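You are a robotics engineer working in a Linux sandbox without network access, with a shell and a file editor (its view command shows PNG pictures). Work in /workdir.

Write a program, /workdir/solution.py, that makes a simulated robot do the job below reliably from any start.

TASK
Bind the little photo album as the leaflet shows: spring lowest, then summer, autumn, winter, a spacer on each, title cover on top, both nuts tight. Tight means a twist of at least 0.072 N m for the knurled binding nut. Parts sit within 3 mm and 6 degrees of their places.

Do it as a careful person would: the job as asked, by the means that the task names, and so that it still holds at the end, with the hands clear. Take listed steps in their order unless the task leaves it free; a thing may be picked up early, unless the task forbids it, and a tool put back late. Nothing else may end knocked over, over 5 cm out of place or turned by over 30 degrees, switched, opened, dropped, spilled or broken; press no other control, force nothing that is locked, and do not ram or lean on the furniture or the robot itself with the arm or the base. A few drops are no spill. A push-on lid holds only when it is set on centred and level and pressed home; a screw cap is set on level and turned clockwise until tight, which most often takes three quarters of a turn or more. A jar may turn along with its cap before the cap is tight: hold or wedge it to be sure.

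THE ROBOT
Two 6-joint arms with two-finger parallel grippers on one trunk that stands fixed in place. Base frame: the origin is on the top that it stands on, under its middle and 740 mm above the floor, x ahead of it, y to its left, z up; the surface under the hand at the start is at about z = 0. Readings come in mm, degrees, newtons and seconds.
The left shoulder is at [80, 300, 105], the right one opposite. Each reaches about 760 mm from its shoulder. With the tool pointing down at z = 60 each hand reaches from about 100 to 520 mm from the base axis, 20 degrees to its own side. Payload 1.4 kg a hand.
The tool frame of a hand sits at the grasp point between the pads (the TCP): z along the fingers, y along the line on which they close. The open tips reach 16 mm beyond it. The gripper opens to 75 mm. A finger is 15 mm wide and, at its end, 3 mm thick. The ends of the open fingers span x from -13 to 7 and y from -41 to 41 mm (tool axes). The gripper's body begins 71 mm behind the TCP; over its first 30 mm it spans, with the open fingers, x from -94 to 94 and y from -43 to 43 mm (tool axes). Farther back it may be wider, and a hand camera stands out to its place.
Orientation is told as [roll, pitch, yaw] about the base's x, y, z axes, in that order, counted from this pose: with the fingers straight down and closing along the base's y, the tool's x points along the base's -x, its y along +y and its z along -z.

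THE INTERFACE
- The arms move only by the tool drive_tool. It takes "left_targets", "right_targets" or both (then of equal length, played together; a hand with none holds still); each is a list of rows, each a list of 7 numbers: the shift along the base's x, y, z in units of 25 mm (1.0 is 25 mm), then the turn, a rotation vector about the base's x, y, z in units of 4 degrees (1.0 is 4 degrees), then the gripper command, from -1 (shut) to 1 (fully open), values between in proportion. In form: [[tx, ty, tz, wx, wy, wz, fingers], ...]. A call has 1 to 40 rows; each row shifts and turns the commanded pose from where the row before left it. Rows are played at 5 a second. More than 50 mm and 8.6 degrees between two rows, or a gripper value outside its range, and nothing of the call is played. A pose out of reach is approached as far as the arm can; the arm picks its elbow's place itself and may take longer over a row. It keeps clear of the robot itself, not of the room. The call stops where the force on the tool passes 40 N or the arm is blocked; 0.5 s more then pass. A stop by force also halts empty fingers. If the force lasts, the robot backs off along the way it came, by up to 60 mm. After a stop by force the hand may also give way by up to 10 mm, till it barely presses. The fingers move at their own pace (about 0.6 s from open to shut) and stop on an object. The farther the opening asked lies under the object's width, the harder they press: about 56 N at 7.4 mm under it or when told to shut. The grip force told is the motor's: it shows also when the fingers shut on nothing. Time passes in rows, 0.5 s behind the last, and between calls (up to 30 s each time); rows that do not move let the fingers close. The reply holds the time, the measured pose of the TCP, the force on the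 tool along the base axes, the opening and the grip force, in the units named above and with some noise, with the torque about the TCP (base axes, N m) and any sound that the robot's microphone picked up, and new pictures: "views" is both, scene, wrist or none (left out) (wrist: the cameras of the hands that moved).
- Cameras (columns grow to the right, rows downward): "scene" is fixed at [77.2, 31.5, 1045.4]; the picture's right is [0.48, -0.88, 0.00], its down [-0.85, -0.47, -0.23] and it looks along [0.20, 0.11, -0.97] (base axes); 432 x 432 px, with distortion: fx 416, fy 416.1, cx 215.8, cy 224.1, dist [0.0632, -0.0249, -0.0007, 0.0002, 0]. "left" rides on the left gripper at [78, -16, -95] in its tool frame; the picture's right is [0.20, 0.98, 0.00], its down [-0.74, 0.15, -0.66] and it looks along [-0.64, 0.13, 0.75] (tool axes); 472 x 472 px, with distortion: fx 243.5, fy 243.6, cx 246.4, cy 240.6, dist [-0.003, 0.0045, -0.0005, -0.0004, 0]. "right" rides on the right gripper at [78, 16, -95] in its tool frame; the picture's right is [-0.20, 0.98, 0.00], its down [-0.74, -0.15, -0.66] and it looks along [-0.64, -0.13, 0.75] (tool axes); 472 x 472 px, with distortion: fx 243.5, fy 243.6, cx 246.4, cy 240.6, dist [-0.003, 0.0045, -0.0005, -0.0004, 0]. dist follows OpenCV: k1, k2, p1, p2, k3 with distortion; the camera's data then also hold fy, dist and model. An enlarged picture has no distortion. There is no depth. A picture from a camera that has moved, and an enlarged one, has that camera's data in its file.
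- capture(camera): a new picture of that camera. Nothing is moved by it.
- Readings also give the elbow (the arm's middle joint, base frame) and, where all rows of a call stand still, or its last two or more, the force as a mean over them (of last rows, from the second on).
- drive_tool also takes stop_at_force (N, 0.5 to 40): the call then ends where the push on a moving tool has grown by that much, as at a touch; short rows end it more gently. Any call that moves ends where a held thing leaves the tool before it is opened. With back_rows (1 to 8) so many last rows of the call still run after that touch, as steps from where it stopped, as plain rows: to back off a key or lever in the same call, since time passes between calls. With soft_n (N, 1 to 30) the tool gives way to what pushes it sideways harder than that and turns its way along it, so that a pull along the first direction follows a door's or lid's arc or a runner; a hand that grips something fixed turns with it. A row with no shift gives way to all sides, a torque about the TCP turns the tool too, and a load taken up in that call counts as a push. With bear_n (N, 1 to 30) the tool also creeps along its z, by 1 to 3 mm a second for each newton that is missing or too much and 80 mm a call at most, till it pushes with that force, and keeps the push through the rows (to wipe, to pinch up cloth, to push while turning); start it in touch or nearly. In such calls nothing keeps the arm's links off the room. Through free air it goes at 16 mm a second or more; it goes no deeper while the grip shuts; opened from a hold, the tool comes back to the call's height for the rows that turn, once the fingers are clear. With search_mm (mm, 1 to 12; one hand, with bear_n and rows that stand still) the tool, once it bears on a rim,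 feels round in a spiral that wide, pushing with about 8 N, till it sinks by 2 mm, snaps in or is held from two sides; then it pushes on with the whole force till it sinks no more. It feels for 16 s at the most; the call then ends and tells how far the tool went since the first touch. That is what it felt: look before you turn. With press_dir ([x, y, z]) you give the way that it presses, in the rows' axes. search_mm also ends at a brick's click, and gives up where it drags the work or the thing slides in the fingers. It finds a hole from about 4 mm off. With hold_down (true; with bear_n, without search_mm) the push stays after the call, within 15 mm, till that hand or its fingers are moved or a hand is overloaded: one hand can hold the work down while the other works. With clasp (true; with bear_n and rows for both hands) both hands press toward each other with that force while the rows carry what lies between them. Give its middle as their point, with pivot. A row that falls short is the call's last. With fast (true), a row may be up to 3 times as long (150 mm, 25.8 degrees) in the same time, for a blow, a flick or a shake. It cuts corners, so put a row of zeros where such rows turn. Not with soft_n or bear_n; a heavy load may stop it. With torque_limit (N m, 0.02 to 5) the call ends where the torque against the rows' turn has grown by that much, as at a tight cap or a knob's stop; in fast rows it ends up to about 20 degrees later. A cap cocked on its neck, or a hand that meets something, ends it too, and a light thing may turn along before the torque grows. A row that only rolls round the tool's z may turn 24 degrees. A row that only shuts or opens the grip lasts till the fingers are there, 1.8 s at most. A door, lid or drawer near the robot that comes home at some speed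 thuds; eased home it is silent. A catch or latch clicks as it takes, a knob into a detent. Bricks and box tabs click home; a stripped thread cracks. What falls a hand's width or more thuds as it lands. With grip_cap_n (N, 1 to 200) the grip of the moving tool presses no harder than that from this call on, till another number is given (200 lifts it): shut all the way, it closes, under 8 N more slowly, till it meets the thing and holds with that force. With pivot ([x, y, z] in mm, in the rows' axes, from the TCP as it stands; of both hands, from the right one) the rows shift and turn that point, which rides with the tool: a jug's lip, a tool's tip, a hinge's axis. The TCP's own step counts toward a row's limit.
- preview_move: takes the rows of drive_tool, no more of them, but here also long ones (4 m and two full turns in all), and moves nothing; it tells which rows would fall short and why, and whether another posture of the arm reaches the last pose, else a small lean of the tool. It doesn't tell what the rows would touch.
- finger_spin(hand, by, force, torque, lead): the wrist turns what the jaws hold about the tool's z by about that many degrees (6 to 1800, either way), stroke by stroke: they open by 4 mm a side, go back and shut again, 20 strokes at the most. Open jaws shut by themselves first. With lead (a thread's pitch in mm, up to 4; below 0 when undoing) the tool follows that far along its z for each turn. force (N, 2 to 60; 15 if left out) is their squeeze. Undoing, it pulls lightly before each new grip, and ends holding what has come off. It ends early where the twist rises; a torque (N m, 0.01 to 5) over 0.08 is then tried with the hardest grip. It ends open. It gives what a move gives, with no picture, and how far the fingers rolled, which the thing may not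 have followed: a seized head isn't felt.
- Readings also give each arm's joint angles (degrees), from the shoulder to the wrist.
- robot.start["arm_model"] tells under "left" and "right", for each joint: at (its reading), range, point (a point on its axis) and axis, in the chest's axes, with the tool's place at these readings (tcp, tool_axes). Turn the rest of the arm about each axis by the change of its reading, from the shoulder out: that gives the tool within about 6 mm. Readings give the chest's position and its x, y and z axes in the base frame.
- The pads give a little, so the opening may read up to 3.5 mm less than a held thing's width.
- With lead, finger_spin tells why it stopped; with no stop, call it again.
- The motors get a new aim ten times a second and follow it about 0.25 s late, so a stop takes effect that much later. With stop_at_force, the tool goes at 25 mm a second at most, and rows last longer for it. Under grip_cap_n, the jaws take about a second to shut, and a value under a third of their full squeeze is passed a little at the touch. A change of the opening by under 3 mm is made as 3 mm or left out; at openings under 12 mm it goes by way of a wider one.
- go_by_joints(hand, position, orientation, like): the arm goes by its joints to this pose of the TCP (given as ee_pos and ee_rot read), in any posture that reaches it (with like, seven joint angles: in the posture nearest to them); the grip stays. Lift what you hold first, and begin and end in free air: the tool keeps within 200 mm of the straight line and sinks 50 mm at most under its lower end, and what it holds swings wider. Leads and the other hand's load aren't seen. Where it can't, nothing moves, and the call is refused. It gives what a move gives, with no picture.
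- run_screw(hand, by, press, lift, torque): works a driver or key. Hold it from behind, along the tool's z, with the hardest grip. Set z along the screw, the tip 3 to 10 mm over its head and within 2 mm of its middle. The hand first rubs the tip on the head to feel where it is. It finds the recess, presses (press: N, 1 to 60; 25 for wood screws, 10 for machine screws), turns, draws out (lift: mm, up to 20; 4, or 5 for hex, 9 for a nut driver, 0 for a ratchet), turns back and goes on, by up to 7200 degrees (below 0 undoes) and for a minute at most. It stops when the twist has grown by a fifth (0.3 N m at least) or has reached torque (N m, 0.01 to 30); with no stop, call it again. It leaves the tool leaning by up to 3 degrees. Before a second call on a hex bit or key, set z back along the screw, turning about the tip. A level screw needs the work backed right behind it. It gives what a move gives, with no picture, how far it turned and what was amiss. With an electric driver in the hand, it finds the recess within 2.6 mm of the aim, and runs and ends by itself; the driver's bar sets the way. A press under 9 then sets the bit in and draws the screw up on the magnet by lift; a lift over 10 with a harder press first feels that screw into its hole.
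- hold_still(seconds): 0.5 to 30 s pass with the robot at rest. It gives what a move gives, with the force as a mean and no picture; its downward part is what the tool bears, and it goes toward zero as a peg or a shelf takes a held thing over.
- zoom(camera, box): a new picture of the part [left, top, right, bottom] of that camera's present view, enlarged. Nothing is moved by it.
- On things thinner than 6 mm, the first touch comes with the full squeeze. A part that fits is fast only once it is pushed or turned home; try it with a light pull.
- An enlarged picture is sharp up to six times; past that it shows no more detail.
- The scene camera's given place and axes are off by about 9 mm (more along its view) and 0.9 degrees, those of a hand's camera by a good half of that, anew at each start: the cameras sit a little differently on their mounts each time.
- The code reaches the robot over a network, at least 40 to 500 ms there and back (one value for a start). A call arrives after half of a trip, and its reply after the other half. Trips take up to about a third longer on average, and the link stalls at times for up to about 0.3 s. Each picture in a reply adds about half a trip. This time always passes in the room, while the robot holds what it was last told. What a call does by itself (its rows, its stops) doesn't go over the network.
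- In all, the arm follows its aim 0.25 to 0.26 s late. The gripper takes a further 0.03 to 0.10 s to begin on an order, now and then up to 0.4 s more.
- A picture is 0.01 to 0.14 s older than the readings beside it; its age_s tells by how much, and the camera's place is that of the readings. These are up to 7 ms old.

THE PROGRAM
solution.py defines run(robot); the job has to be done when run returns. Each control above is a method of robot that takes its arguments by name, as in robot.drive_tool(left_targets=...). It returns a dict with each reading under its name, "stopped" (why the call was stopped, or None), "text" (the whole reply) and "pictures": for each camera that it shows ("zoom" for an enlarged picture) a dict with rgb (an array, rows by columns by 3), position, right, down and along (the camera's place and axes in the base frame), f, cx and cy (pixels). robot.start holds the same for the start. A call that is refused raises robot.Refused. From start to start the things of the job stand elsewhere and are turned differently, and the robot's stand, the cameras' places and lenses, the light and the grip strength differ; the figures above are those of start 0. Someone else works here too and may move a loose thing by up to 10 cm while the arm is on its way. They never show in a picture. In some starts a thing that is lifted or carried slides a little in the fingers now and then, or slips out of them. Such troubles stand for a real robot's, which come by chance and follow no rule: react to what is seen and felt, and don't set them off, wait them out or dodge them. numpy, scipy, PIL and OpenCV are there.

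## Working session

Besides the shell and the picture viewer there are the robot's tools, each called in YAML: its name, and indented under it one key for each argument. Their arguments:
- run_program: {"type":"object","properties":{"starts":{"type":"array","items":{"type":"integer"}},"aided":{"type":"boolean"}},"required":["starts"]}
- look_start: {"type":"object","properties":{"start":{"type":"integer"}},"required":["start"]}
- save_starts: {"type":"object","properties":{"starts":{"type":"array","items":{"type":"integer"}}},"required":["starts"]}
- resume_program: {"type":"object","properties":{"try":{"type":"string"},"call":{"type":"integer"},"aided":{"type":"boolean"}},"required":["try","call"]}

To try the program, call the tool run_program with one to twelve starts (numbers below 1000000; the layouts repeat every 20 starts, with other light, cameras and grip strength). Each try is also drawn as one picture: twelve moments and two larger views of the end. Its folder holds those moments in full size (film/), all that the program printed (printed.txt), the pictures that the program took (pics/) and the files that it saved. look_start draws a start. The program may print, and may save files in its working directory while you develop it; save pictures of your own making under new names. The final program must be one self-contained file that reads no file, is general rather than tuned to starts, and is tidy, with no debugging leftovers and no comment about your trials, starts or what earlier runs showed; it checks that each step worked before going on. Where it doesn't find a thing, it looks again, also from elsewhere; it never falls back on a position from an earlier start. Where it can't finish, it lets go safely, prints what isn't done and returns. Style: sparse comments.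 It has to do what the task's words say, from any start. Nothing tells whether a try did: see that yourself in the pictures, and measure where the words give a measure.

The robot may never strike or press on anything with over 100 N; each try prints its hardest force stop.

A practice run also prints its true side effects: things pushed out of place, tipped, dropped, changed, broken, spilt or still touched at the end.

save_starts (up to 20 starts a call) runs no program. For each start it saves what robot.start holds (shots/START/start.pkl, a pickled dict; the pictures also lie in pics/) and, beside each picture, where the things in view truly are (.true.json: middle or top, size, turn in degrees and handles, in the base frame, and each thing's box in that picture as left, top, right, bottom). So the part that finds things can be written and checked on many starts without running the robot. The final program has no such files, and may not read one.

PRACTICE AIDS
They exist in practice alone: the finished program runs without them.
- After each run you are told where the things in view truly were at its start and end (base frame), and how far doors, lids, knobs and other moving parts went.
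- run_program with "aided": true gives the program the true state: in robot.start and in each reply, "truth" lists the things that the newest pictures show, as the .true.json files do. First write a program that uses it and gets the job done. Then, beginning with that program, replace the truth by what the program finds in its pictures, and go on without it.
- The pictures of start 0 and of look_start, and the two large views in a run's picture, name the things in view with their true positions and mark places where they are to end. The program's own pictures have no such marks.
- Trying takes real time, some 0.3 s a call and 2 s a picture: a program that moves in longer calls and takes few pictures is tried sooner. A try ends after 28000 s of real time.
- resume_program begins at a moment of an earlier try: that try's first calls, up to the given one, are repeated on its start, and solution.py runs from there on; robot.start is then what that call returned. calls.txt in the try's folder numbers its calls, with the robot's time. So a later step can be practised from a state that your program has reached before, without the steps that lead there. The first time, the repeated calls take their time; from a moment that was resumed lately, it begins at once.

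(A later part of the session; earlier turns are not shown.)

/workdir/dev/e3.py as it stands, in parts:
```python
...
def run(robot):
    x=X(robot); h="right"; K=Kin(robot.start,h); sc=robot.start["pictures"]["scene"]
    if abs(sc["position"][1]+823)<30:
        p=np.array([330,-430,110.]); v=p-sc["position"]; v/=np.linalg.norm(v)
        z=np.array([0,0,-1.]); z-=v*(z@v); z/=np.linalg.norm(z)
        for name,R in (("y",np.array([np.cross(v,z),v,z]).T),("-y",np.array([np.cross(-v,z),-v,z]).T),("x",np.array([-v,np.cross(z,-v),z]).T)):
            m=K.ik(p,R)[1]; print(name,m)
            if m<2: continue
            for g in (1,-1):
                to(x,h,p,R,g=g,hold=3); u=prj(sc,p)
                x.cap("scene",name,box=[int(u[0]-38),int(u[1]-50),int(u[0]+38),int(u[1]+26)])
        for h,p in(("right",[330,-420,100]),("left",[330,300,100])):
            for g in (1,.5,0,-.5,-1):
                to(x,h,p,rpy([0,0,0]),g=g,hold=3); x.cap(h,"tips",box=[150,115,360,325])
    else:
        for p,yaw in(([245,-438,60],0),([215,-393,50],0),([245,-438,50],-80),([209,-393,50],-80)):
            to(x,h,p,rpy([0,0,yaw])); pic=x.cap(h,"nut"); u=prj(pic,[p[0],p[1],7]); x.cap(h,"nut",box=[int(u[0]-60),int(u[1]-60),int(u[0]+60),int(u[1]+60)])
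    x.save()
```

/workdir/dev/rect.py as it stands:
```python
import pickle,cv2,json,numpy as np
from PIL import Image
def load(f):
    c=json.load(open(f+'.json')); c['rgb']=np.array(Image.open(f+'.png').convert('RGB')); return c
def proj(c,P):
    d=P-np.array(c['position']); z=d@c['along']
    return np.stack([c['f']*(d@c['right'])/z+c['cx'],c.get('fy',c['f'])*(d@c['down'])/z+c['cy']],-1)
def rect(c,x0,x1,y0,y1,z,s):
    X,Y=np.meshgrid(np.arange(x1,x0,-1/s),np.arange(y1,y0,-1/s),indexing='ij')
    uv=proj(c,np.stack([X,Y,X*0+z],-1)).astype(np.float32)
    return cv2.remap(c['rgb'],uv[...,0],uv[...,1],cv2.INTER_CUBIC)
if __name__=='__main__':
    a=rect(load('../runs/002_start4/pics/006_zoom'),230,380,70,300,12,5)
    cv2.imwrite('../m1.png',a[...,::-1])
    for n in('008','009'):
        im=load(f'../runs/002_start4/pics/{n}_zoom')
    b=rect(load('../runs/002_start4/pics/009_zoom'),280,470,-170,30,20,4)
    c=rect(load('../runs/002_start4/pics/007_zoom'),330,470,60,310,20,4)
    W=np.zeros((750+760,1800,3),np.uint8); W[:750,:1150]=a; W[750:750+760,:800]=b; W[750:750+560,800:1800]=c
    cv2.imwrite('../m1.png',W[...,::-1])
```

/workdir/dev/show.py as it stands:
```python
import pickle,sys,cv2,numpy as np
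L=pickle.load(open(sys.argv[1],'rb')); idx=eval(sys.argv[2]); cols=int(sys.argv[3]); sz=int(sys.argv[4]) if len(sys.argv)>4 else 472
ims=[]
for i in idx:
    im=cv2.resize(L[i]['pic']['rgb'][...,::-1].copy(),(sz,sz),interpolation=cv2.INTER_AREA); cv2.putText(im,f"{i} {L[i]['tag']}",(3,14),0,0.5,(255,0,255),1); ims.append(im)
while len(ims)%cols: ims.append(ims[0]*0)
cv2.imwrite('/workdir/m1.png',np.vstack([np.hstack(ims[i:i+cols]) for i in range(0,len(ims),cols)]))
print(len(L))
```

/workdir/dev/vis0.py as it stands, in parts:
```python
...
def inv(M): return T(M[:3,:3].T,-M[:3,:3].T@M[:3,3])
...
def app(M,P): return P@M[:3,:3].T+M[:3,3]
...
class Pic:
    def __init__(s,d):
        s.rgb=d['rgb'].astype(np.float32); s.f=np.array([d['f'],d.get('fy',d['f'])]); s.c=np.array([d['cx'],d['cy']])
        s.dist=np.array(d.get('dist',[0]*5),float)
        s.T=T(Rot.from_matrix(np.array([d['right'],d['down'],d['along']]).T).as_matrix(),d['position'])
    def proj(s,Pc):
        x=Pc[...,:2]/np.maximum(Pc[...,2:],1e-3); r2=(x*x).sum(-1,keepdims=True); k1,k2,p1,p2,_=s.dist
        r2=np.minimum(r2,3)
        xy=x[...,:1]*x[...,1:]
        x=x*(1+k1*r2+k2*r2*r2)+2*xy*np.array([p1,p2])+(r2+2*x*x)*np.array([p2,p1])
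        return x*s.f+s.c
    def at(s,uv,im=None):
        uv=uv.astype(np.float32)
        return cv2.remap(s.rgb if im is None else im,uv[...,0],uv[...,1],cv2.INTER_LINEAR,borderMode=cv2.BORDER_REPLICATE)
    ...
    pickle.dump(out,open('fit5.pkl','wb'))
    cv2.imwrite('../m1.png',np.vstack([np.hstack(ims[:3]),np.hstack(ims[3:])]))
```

run_program:
  starts: [7,5]
  aided: true

```text
start 7: the program ran to its end; ended at 39 s after 36 calls; force stops 0; side effects: none; picture: runs/005_start7/film.png
truly, at the start (base frame, mm): green album page middle [323.0, -344.0, 20.0], turned -88.0 degrees; spacer strip middle [417.0, -12.0, 19.0], turned -90.0 degrees; yellow album page middle [430.0, 168.0, 20.0], turned -83.0 degrees; spacer strip middle [417.0, -70.0, 19.0], turned -90.0 degrees; orange album page middle [410.0, -341.0, 20.0], turned -88.0 degrees; spacer strip middle [417.0, -128.0, 19.0], turned -90.0 degrees; blue album page middle [344.0, 158.0, 20.0], turned -83.0 degrees; spacer strip middle [417.0, -186.0, 19.0], turned -90.0 degrees; title cover middle [258.0, 148.0, 19.0], turned -83.0 degrees; knurled binding nut middle [227.0, -302.0, 15.0], turned -54.0 degrees; knurled binding nut middle [234.0, -422.0, 15.0], turned -156.0 degrees; blue craft board middle [323.0, -344.0, 9.0], turned -88.0 degrees; blue craft board middle [344.0, 158.0, 9.0], turned -83.0 degrees; blue craft board middle [342.0, -99.0, 9.0], turned -90.0 degrees; back cover middle [302.0, -99.0, 26.0], turned -90.0 degrees; leaflet middle [607.0, -99.0, 133.0], turned -90.0 degrees
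truly, at the end (base frame, mm): green album page middle [323.0, -344.0, 20.0], turned -88.0 degrees; spacer strip middle [417.0, -12.0, 19.0], turned -90.0 degrees; yellow album page middle [430.0, 168.0, 20.0], turned -83.0 degrees; spacer strip middle [417.0, -70.0, 19.0], turned -90.0 degrees; orange album page middle [410.0, -341.0, 20.0], turned -88.0 degrees; spacer strip middle [417.0, -128.0, 19.0], turned -90.0 degrees; blue album page middle [344.0, 158.0, 20.0], turned -83.0 degrees; spacer strip middle [417.0, -186.0, 19.0], turned -90.0 degrees; title cover middle [258.0, 148.0, 19.0], turned -83.0 degrees; knurled binding nut middle [227.0, -302.0, 15.0], turned -54.0 degrees; knurled binding nut middle [234.0, -422.0, 15.0], turned -156.0 degrees; blue craft board middle [323.0, -344.0, 9.0], turned -88.0 degrees; blue craft board middle [344.0, 158.0, 9.0], turned -83.0 degrees; blue craft board middle [342.0, -99.0, 9.0], turned -90.0 degrees; back cover middle [302.0, -99.0, 26.0], turned -90.0 degrees; leaflet middle [607.0, -99.0, 133.0], turned -90.0 degrees
] [ 0.17 -0.05 -0.01] F [1.5, -1.1, 0.8] w 0.0 41.0 
 t7.1 p [ 329.5 -430.1  110.6] rot [-0.3 27.9 43.5] err [-0.5 -0.1  0.6] [-0.22 -0.15  0.17] F [2.5, 0.4, -0.3] w 0.0 41.1 
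 t9.9 p [ 330.  -420.5  100.4] rot [-0.6  0.4  0.4] err [ 0.  -0.5  0.4] [-0.6  0.4  0.4] F [1.1, -0.9, 0.6] w 74.5 0.1 
 t11.3 p [ 330.4 -419.4  100. ] rot [ 0.1 -0.2 -0.2] err [0.4 0.6 0. ] [ 0.1 -0.2 -0.2] F [1.3, -1.3, -0.4] w 74.5 0.1 
 t13.0 p [ 330.3 -419.7   99.9] rot [ 0.1 -0.2 -0.4] err [ 0.3  0.3 -0.1] [ 0.1 -0.2 -0.4] F [1.1, 0.4, 0.2] w 56.5 0.1 
 t14.4 p [ 329.5 -419.9   99.4] rot [ 0.2 -0.1  0.1] err [-0.5  0.1 -0.6] [ 0.2 -0.1  0.1] F [0.5, -0.7, -0.3] w 56.5 0.0 
 t15.9 p [ 330.  -420.5  100.5] rot [-0.2 -0.1  0.1] err [ 0.  -0.5  0.5] [-0.2 -0.1  0.1] F [0.2, -0.9, 1.3] w 37.6 0.0 
 t17.4 p [ 330.2 -420.   100.7] rot [-0.2  0.   0.1] err [0.2 0.  0.7] [-0.2 -0.   0.1] F [-0.9, -0.3, -0.1] w 37.6 0.0 
 t18.9 p [ 329.8 -420.4  100.4] rot [-0.1  0.  -0.2] err [-0.2 -0.4  0.4] [-0.1  0.  -0.2] F [-0.8, 0.3, 0.1] w 18.5 0.1 
 t20.3 p [ 330.5 -419.9  100.1] rot [ 0.3  0.1 -0.2] err [0.5 0.1 0.1] [ 0.3  0.1 -0.2] F [-1.1, 0.7, 0.4] w 18.5 0.1 
 t21.9 p [ 329.4 -420.    98.6] rot [0.3 0.3 0.1] err [-0.6  0.  -1.4] [0.3 0.3 0.1] F [1.2, -0.1, 0.6] w 0.0 40.9 
 t23.2 p [ 329.5 -419.7   98.7] rot [0.3 0.3 0.2] err [-0.5  0.3 -1.3] [0.3 0.3 0.2] F [0.0, -0.1, -0.3] w 0.0 41.2 
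 t25.6 p [330.  299.6  98.8] rot [0.2 0.  0.2] err [ 0.  -0.4 -1.2] [0.2 0.  0.2] F [0.9, 0.1, 1.9] w 75.1 0.1 
 t27.0 p [329.6 300.   98.9] rot [-0.2  0.1 -0.1] err [-0.4  0.  -1.1] [-0.2  0.1 -0.1] F [0.1, 0.1, 0.5] w 75.1 0.0 
 t28.5 p [330.9 300.1 101.6] rot [ 0.1 -0.1 -0.2] err [0.9 0.1 1.6] [ 0.1 -0.1 -0.2] F [0.0, 0.6, 0.1] w 56.0 0.1 
 t29.9 p [329.6 300.1 100.1] rot [ 0.1  0.1 -0.1] err [-0.4  0.1  0.1] [ 0.1  0.1 -0.1] F [0.8, 0.7, 0.8] w 56.0 0.1 
 t31.5 p [329.6 300.4  99.7] rot [0.  0.  0.1] err [-0.4  0.4 -0.3] [0.  0.  0.1] F [1.3, -0.1, 0.5] w 38.0 0.1 
 t32.9 p [329.7 299.8 100.2] rot [ 0.   0.  -0.1] err [-0.3 -0.2  0.2] [ 0.   0.  -0.1] F [0.0, 0.5, -0.1] w 38.0 0.0 
 t34.5 p [329.7 300.  100.2] rot [0. 0. 0.] err [-0.3  0.   0.2] [0. 0. 0.] F [-0.7, 0.4, -0.8] w 19.1 0.0 
 t35.9 p [329.7 300.  100.2] rot [0. 0. 0.] err [-0.3  0.   0.2] [0. 0. 0.] F [-0.4, -0.7, -0.7] w 19.1 0.0 
 t37.7 p [330.  300.2 100.3] rot [0. 0. 0.] err [0.  0.2 0.3] [0. 0. 0.] F [-0.8, -0.1, 0.3] w 0.0 40.9 
 t39.1 p [330.1 300.2 100.3] rot [0. 0. 0.] err [0.1 0.2 0.3] [0. 0. 0.] F [-0.6, 0.2, 0.0] w 0.0 40.5

start 5: the program ran to its end; ended at 15 s after 16 calls; force stops 0; side effects: none; picture: runs/005_start5/film.png
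truly, at the start (base frame, mm): green album page middle [342.0, -344.0, 20.0], turned -90.0 degrees; spacer strip middle [417.0, -12.0, 19.0], turned -90.0 degrees; yellow album page middle [450.0, 185.0, 20.0], turned -93.0 degrees; spacer strip middle [417.0, -70.0, 19.0], turned -90.0 degrees; orange album page middle [429.0, -344.0, 20.0], turned -90.0 degrees; spacer strip middle [417.0, -128.0, 19.0], turned -90.0 degrees; blue album page middle [363.0, 190.0, 20.0], turned -93.0 degrees; spacer strip middle [417.0, -186.0, 19.0], turned -90.0 degrees; title cover middle [277.0, 195.0, 19.0], turned -93.0 degrees; knurled binding nut middle [209.0, -393.0, 6.0], turned 87.0 degrees; blue craft board middle [363.0, 190.0, 9.0], turned -93.0 degrees; blue craft board middle [342.0, -344.0, 9.0], turned -90.0 degrees; blue craft board middle [342.0, -99.0, 9.0], turned -90.0 degrees; back cover middle [302.0, -99.0, 26.0], turned -90.0 degrees; leaflet middle [607.0, -99.0, 133.0], turned -90.0 degrees
truly, at the end (base frame, mm): green album page middle [342.0, -344.0, 20.0], turned -90.0 degrees; spacer strip middle [417.0, -12.0, 19.0], turned -90.0 degrees; yellow album page middle [450.0, 185.0, 20.0], turned -93.0 degrees; spacer strip middle [417.0, -70.0, 19.0], turned -90.0 degrees; orange album page middle [429.0, -344.0, 20.0], turned -90.0 degrees; spacer strip middle [417.0, -128.0, 19.0], turned -90.0 degrees; blue album page middle [363.0, 190.0, 20.0], turned -93.0 degrees; spacer strip middle [417.0, -186.0, 19.0], turned -90.0 degrees; title cover middle [277.0, 195.0, 19.0], turned -93.0 degrees; knurled binding nut middle [245.0, -438.0, 6.0], turned 2.0 degrees; knurled binding nut middle [209.0, -393.0, 6.0], turned 87.0 degrees; blue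 craft board middle [363.0, 190.0, 9.0], turned -93.0 degrees; blue craft board middle [342.0, -344.0, 9.0], turned -90.0 degrees; back cover middle [302.0, -99.0, 26.0], turned -90.0 degrees; blue craft board middle [342.0, -99.0, 9.0], turned -90.0 degrees; leaflet middle [607.0, -99.0, 133.0], turned -90.0 degrees
 t2.5 p [ 245.4 -437.7   60.8] rot [-0.2  0.4 -0.1] err [0.4 0.3 0.8] [-0.2  0.4 -0.1] F [3.3, -0.6, 1.3] w 74.9 0.0 
 t3.4 p [ 245.4 -437.8   59.9] rot [ 0.4  0.  -0.2] err [ 0.4  0.2 -0.1] [ 0.4 -0.  -0.2] F [0.9, 1.3, 0.1] w 74.9 0.1 
 t5.5 p [ 214.  -393.9   48.2] rot [ 0.  -0.3  0.4] err [-1.  -0.9 -1.8] [ 0.  -0.3  0.4] F [2.2, -0.8, 0.5] w 74.9 0.1 
 t6.5 p [ 214.1 -392.3   49.3] rot [ 0.2 -0.1 -0.1] err [-0.9  0.7 -0.7] [ 0.2 -0.1 -0.1] F [-1.5, 0.2, -0.9] w 74.9 0.1 
 t9.9 p [ 246.5 -436.9   51.5] rot [ -0.4   0.1 -79.7] err [1.5 1.1 1.5] [0.03 0.41 0.3 ] F [-0.2, 0.2, -0.7] w 74.9 0.0 
 t10.8 p [ 245.6 -439.7   50.4] rot [  0.1  -0.2 -80.2] err [ 0.6 -1.7  0.4] [-0.18 -0.13 -0.2 ] F [1.0, -0.6, 0.1] w 74.9 0.0 
 t12.9 p [ 208.5 -396.2   49.1] rot [  0.   -0.1 -80.3] err [-0.5 -3.2 -0.9] [-0.1  -0.02 -0.3 ] F [1.8, -1.2, 0.9] w 74.9 0.1 
 t13.8 p [ 209.5 -391.5   50.6] rot [  0.2  -0.2 -79.5] err [0.5 1.5 0.6] [-0.16 -0.23  0.5 ] F [0.1, -1.7, 0.9] w 74.9 0.0
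```

```bash
cd /workdir; head -12 runs/005_start7/printed.txt | cut -c1-100; python3 dev/show.py runs/005_start7/log.pkl "[0,1,2,3,4,6,8,9]" 4 440; mv m1.png m2.png;  python3 dev/show.py runs/005_start5/log.pkl "[0,1,2,3,4,5,6,7]" 4 400
```

```text
y -0.1512556987385949
-y -20.538890277320036
x 2.1078545985869113
 t2.6 p [ 331.6 -429.5  108.6] rot [ 0.3 28.  43.5] err [ 1.6  0.5 -1.4] [ 0.09  0.29 -0.11] F [1.7,
 t4.0 p [ 330.1 -430.1  109.4] rot [ 0.3 27.9 43.6] err [ 0.1 -0.1 -0.6] [ 0.16  0.21 -0.01] F [2.3,
 t5.7 p [ 329.2 -430.4  110.9] rot [ 0.1 27.7 43.5] err [-0.8 -0.4  0.9] [ 0.17 -0.05 -0.01] F [1.5,
 t7.1 p [ 329.5 -430.1  110.6] rot [-0.3 27.9 43.5] err [-0.5 -0.1  0.6] [-0.22 -0.15  0.17] F [2.5,
 t9.9 p [ 330.  -420.5  100.4] rot [-0.6  0.4  0.4] err [ 0.  -0.5  0.4] [-0.6  0.4  0.4] F [1.1, -0
 t11.3 p [ 330.4 -419.4  100. ] rot [ 0.1 -0.2 -0.2] err [0.4 0.6 0. ] [ 0.1 -0.2 -0.2] F [1.3, -1.3
 t13.0 p [ 330.3 -419.7   99.9] rot [ 0.1 -0.2 -0.4] err [ 0.3  0.3 -0.1] [ 0.1 -0.2 -0.4] F [1.1, 0
 t14.4 p [ 329.5 -419.9   99.4] rot [ 0.2 -0.1  0.1] err [-0.5  0.1 -0.6] [ 0.2 -0.1  0.1] F [0.5, -
 t15.9 p [ 330.  -420.5  100.5] rot [-0.2 -0.1  0.1] err [ 0.  -0.5  0.5] [-0.2 -0.1  0.1] F [0.2, -
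12
8
```

View /workdir/m2.png

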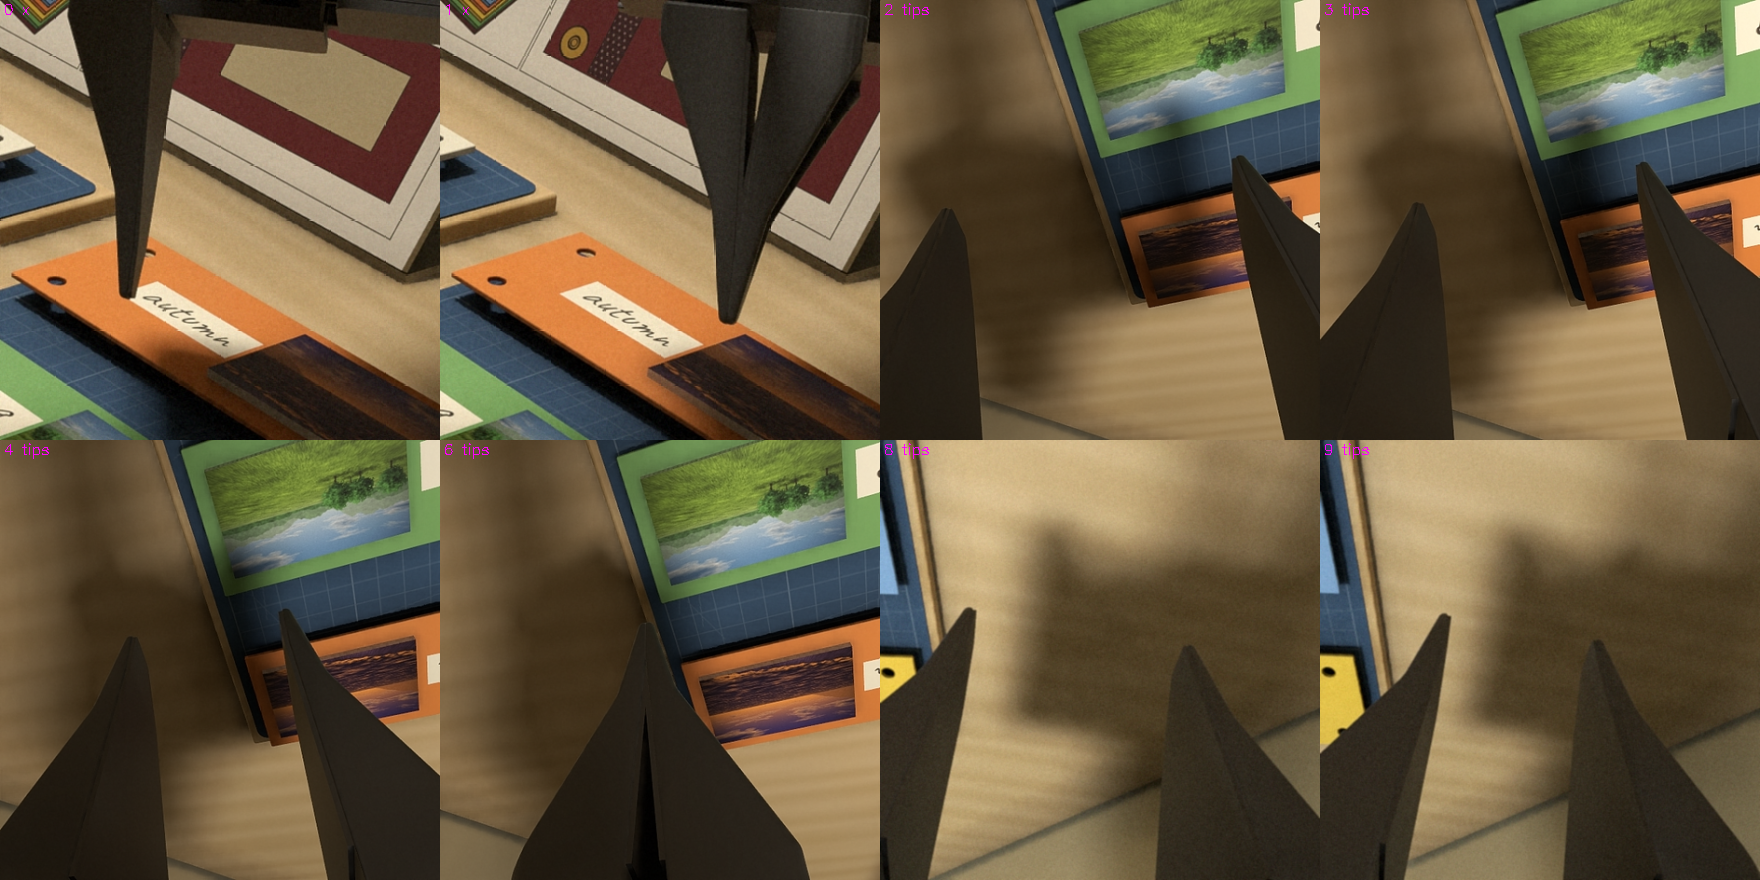

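View /workdir/m1.png

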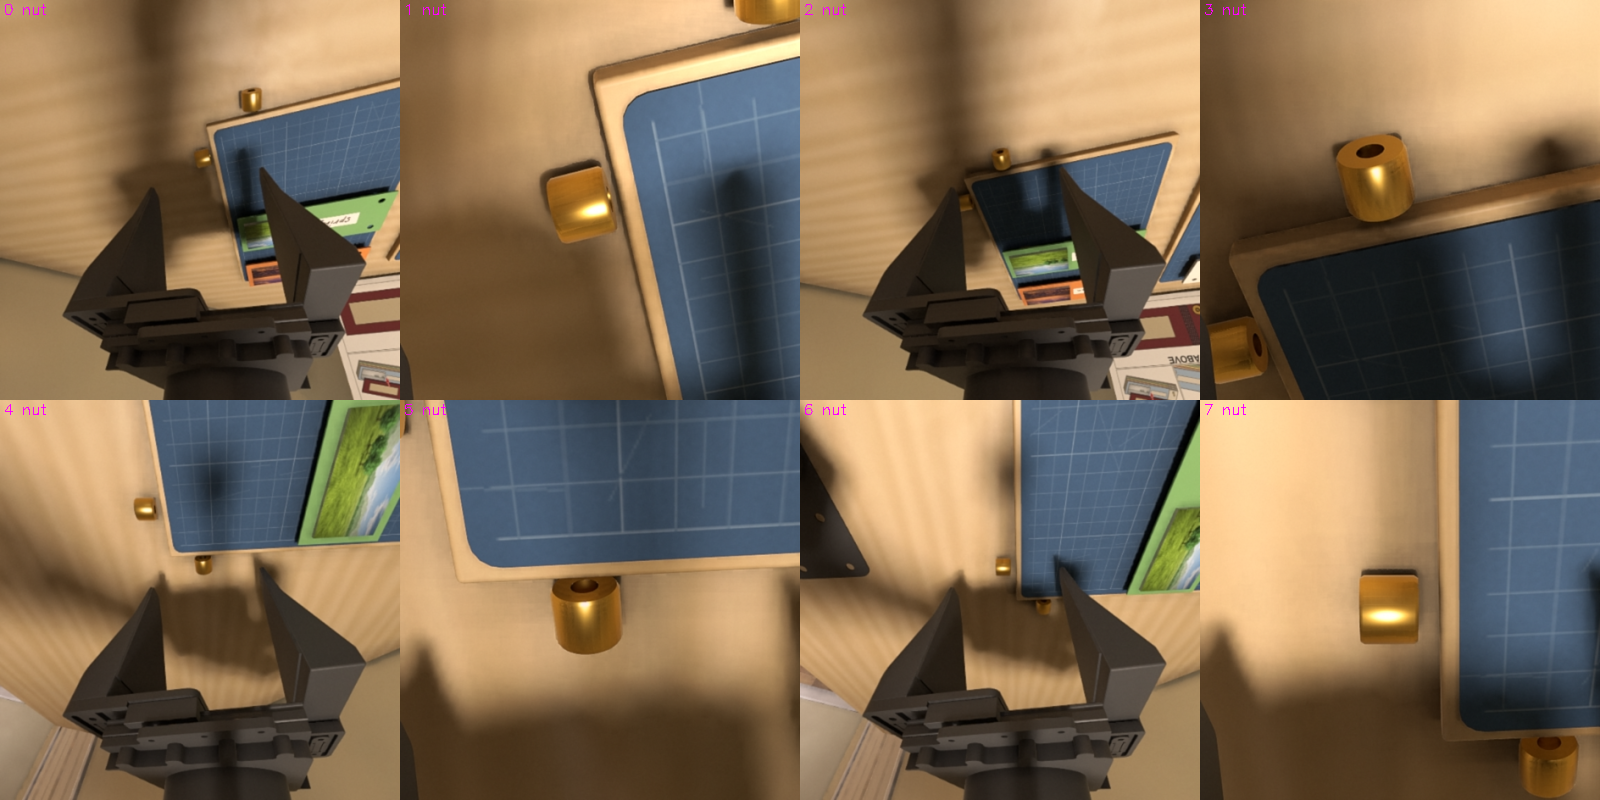

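```bash
cd /workdir/dev; cat > t.py <<'EOF'
from vis0 import *
ims=[]
for s in (0,4,2,11,12,19,14,6):
    d=pickle.load(open(f'../shots/{s}/start.pkl','rb')); p=Pic(d['pictures']['scene'])
    X,Y=np.meshgrid(np.arange(1000,-100,-4.),np.arange(900,-900,-4.),indexing='ij')
    uv=p.proj(app(inv(p.T),np.stack([X,Y,X*0],-1))); im=p.at(uv).astype(np.uint8); im[((uv<0)|(uv>431)).any(-1)]=0
    im=im[...,::-1].copy()
    for x in range(0,1000,200): cv2.line(im,(0,(1000-x)//4),(450,(1000-x)//4),(255,0,255),1); cv2.putText(im,str(x),(0,(1000-x)//4),0,.4,(0,255,0))
    for y in range(-800,900,200): cv2.line(im,((900-y)//4,0),((900-y)//4,275),(255,0,255),1); cv2.putText(im,str(y),((900-y)//4-10,10),0,.35,(0,255,0))
    ims.append(im)
cv2.imwrite('../m1.png',np.vstack([np.hstack(ims[:4]),np.hstack(ims[4:])]))
# leaflet's top corners in start 4
from rect import load
c=load('../runs/002_start4/pics/001_zoom')
def ray(u,v): return np.array(c['along'])+np.array(c['right'])*(u*432/600-c['cx'])/c['f']+np.array(c['down'])*(v*432/600-c['cy'])/c['f']
for (u,v),z in(((583,20),262),((528,353),0),((76,348),0)):
    r=ray(u,v); print(np.array(c['position'])+r*(z-c['position'][2])/r[2])
EOF
python3 t.py
```

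```text
[670.54 -29.53 262.  ]
[516.5  -27.37   0.  ]
[521.46 399.05   0.  ]
```

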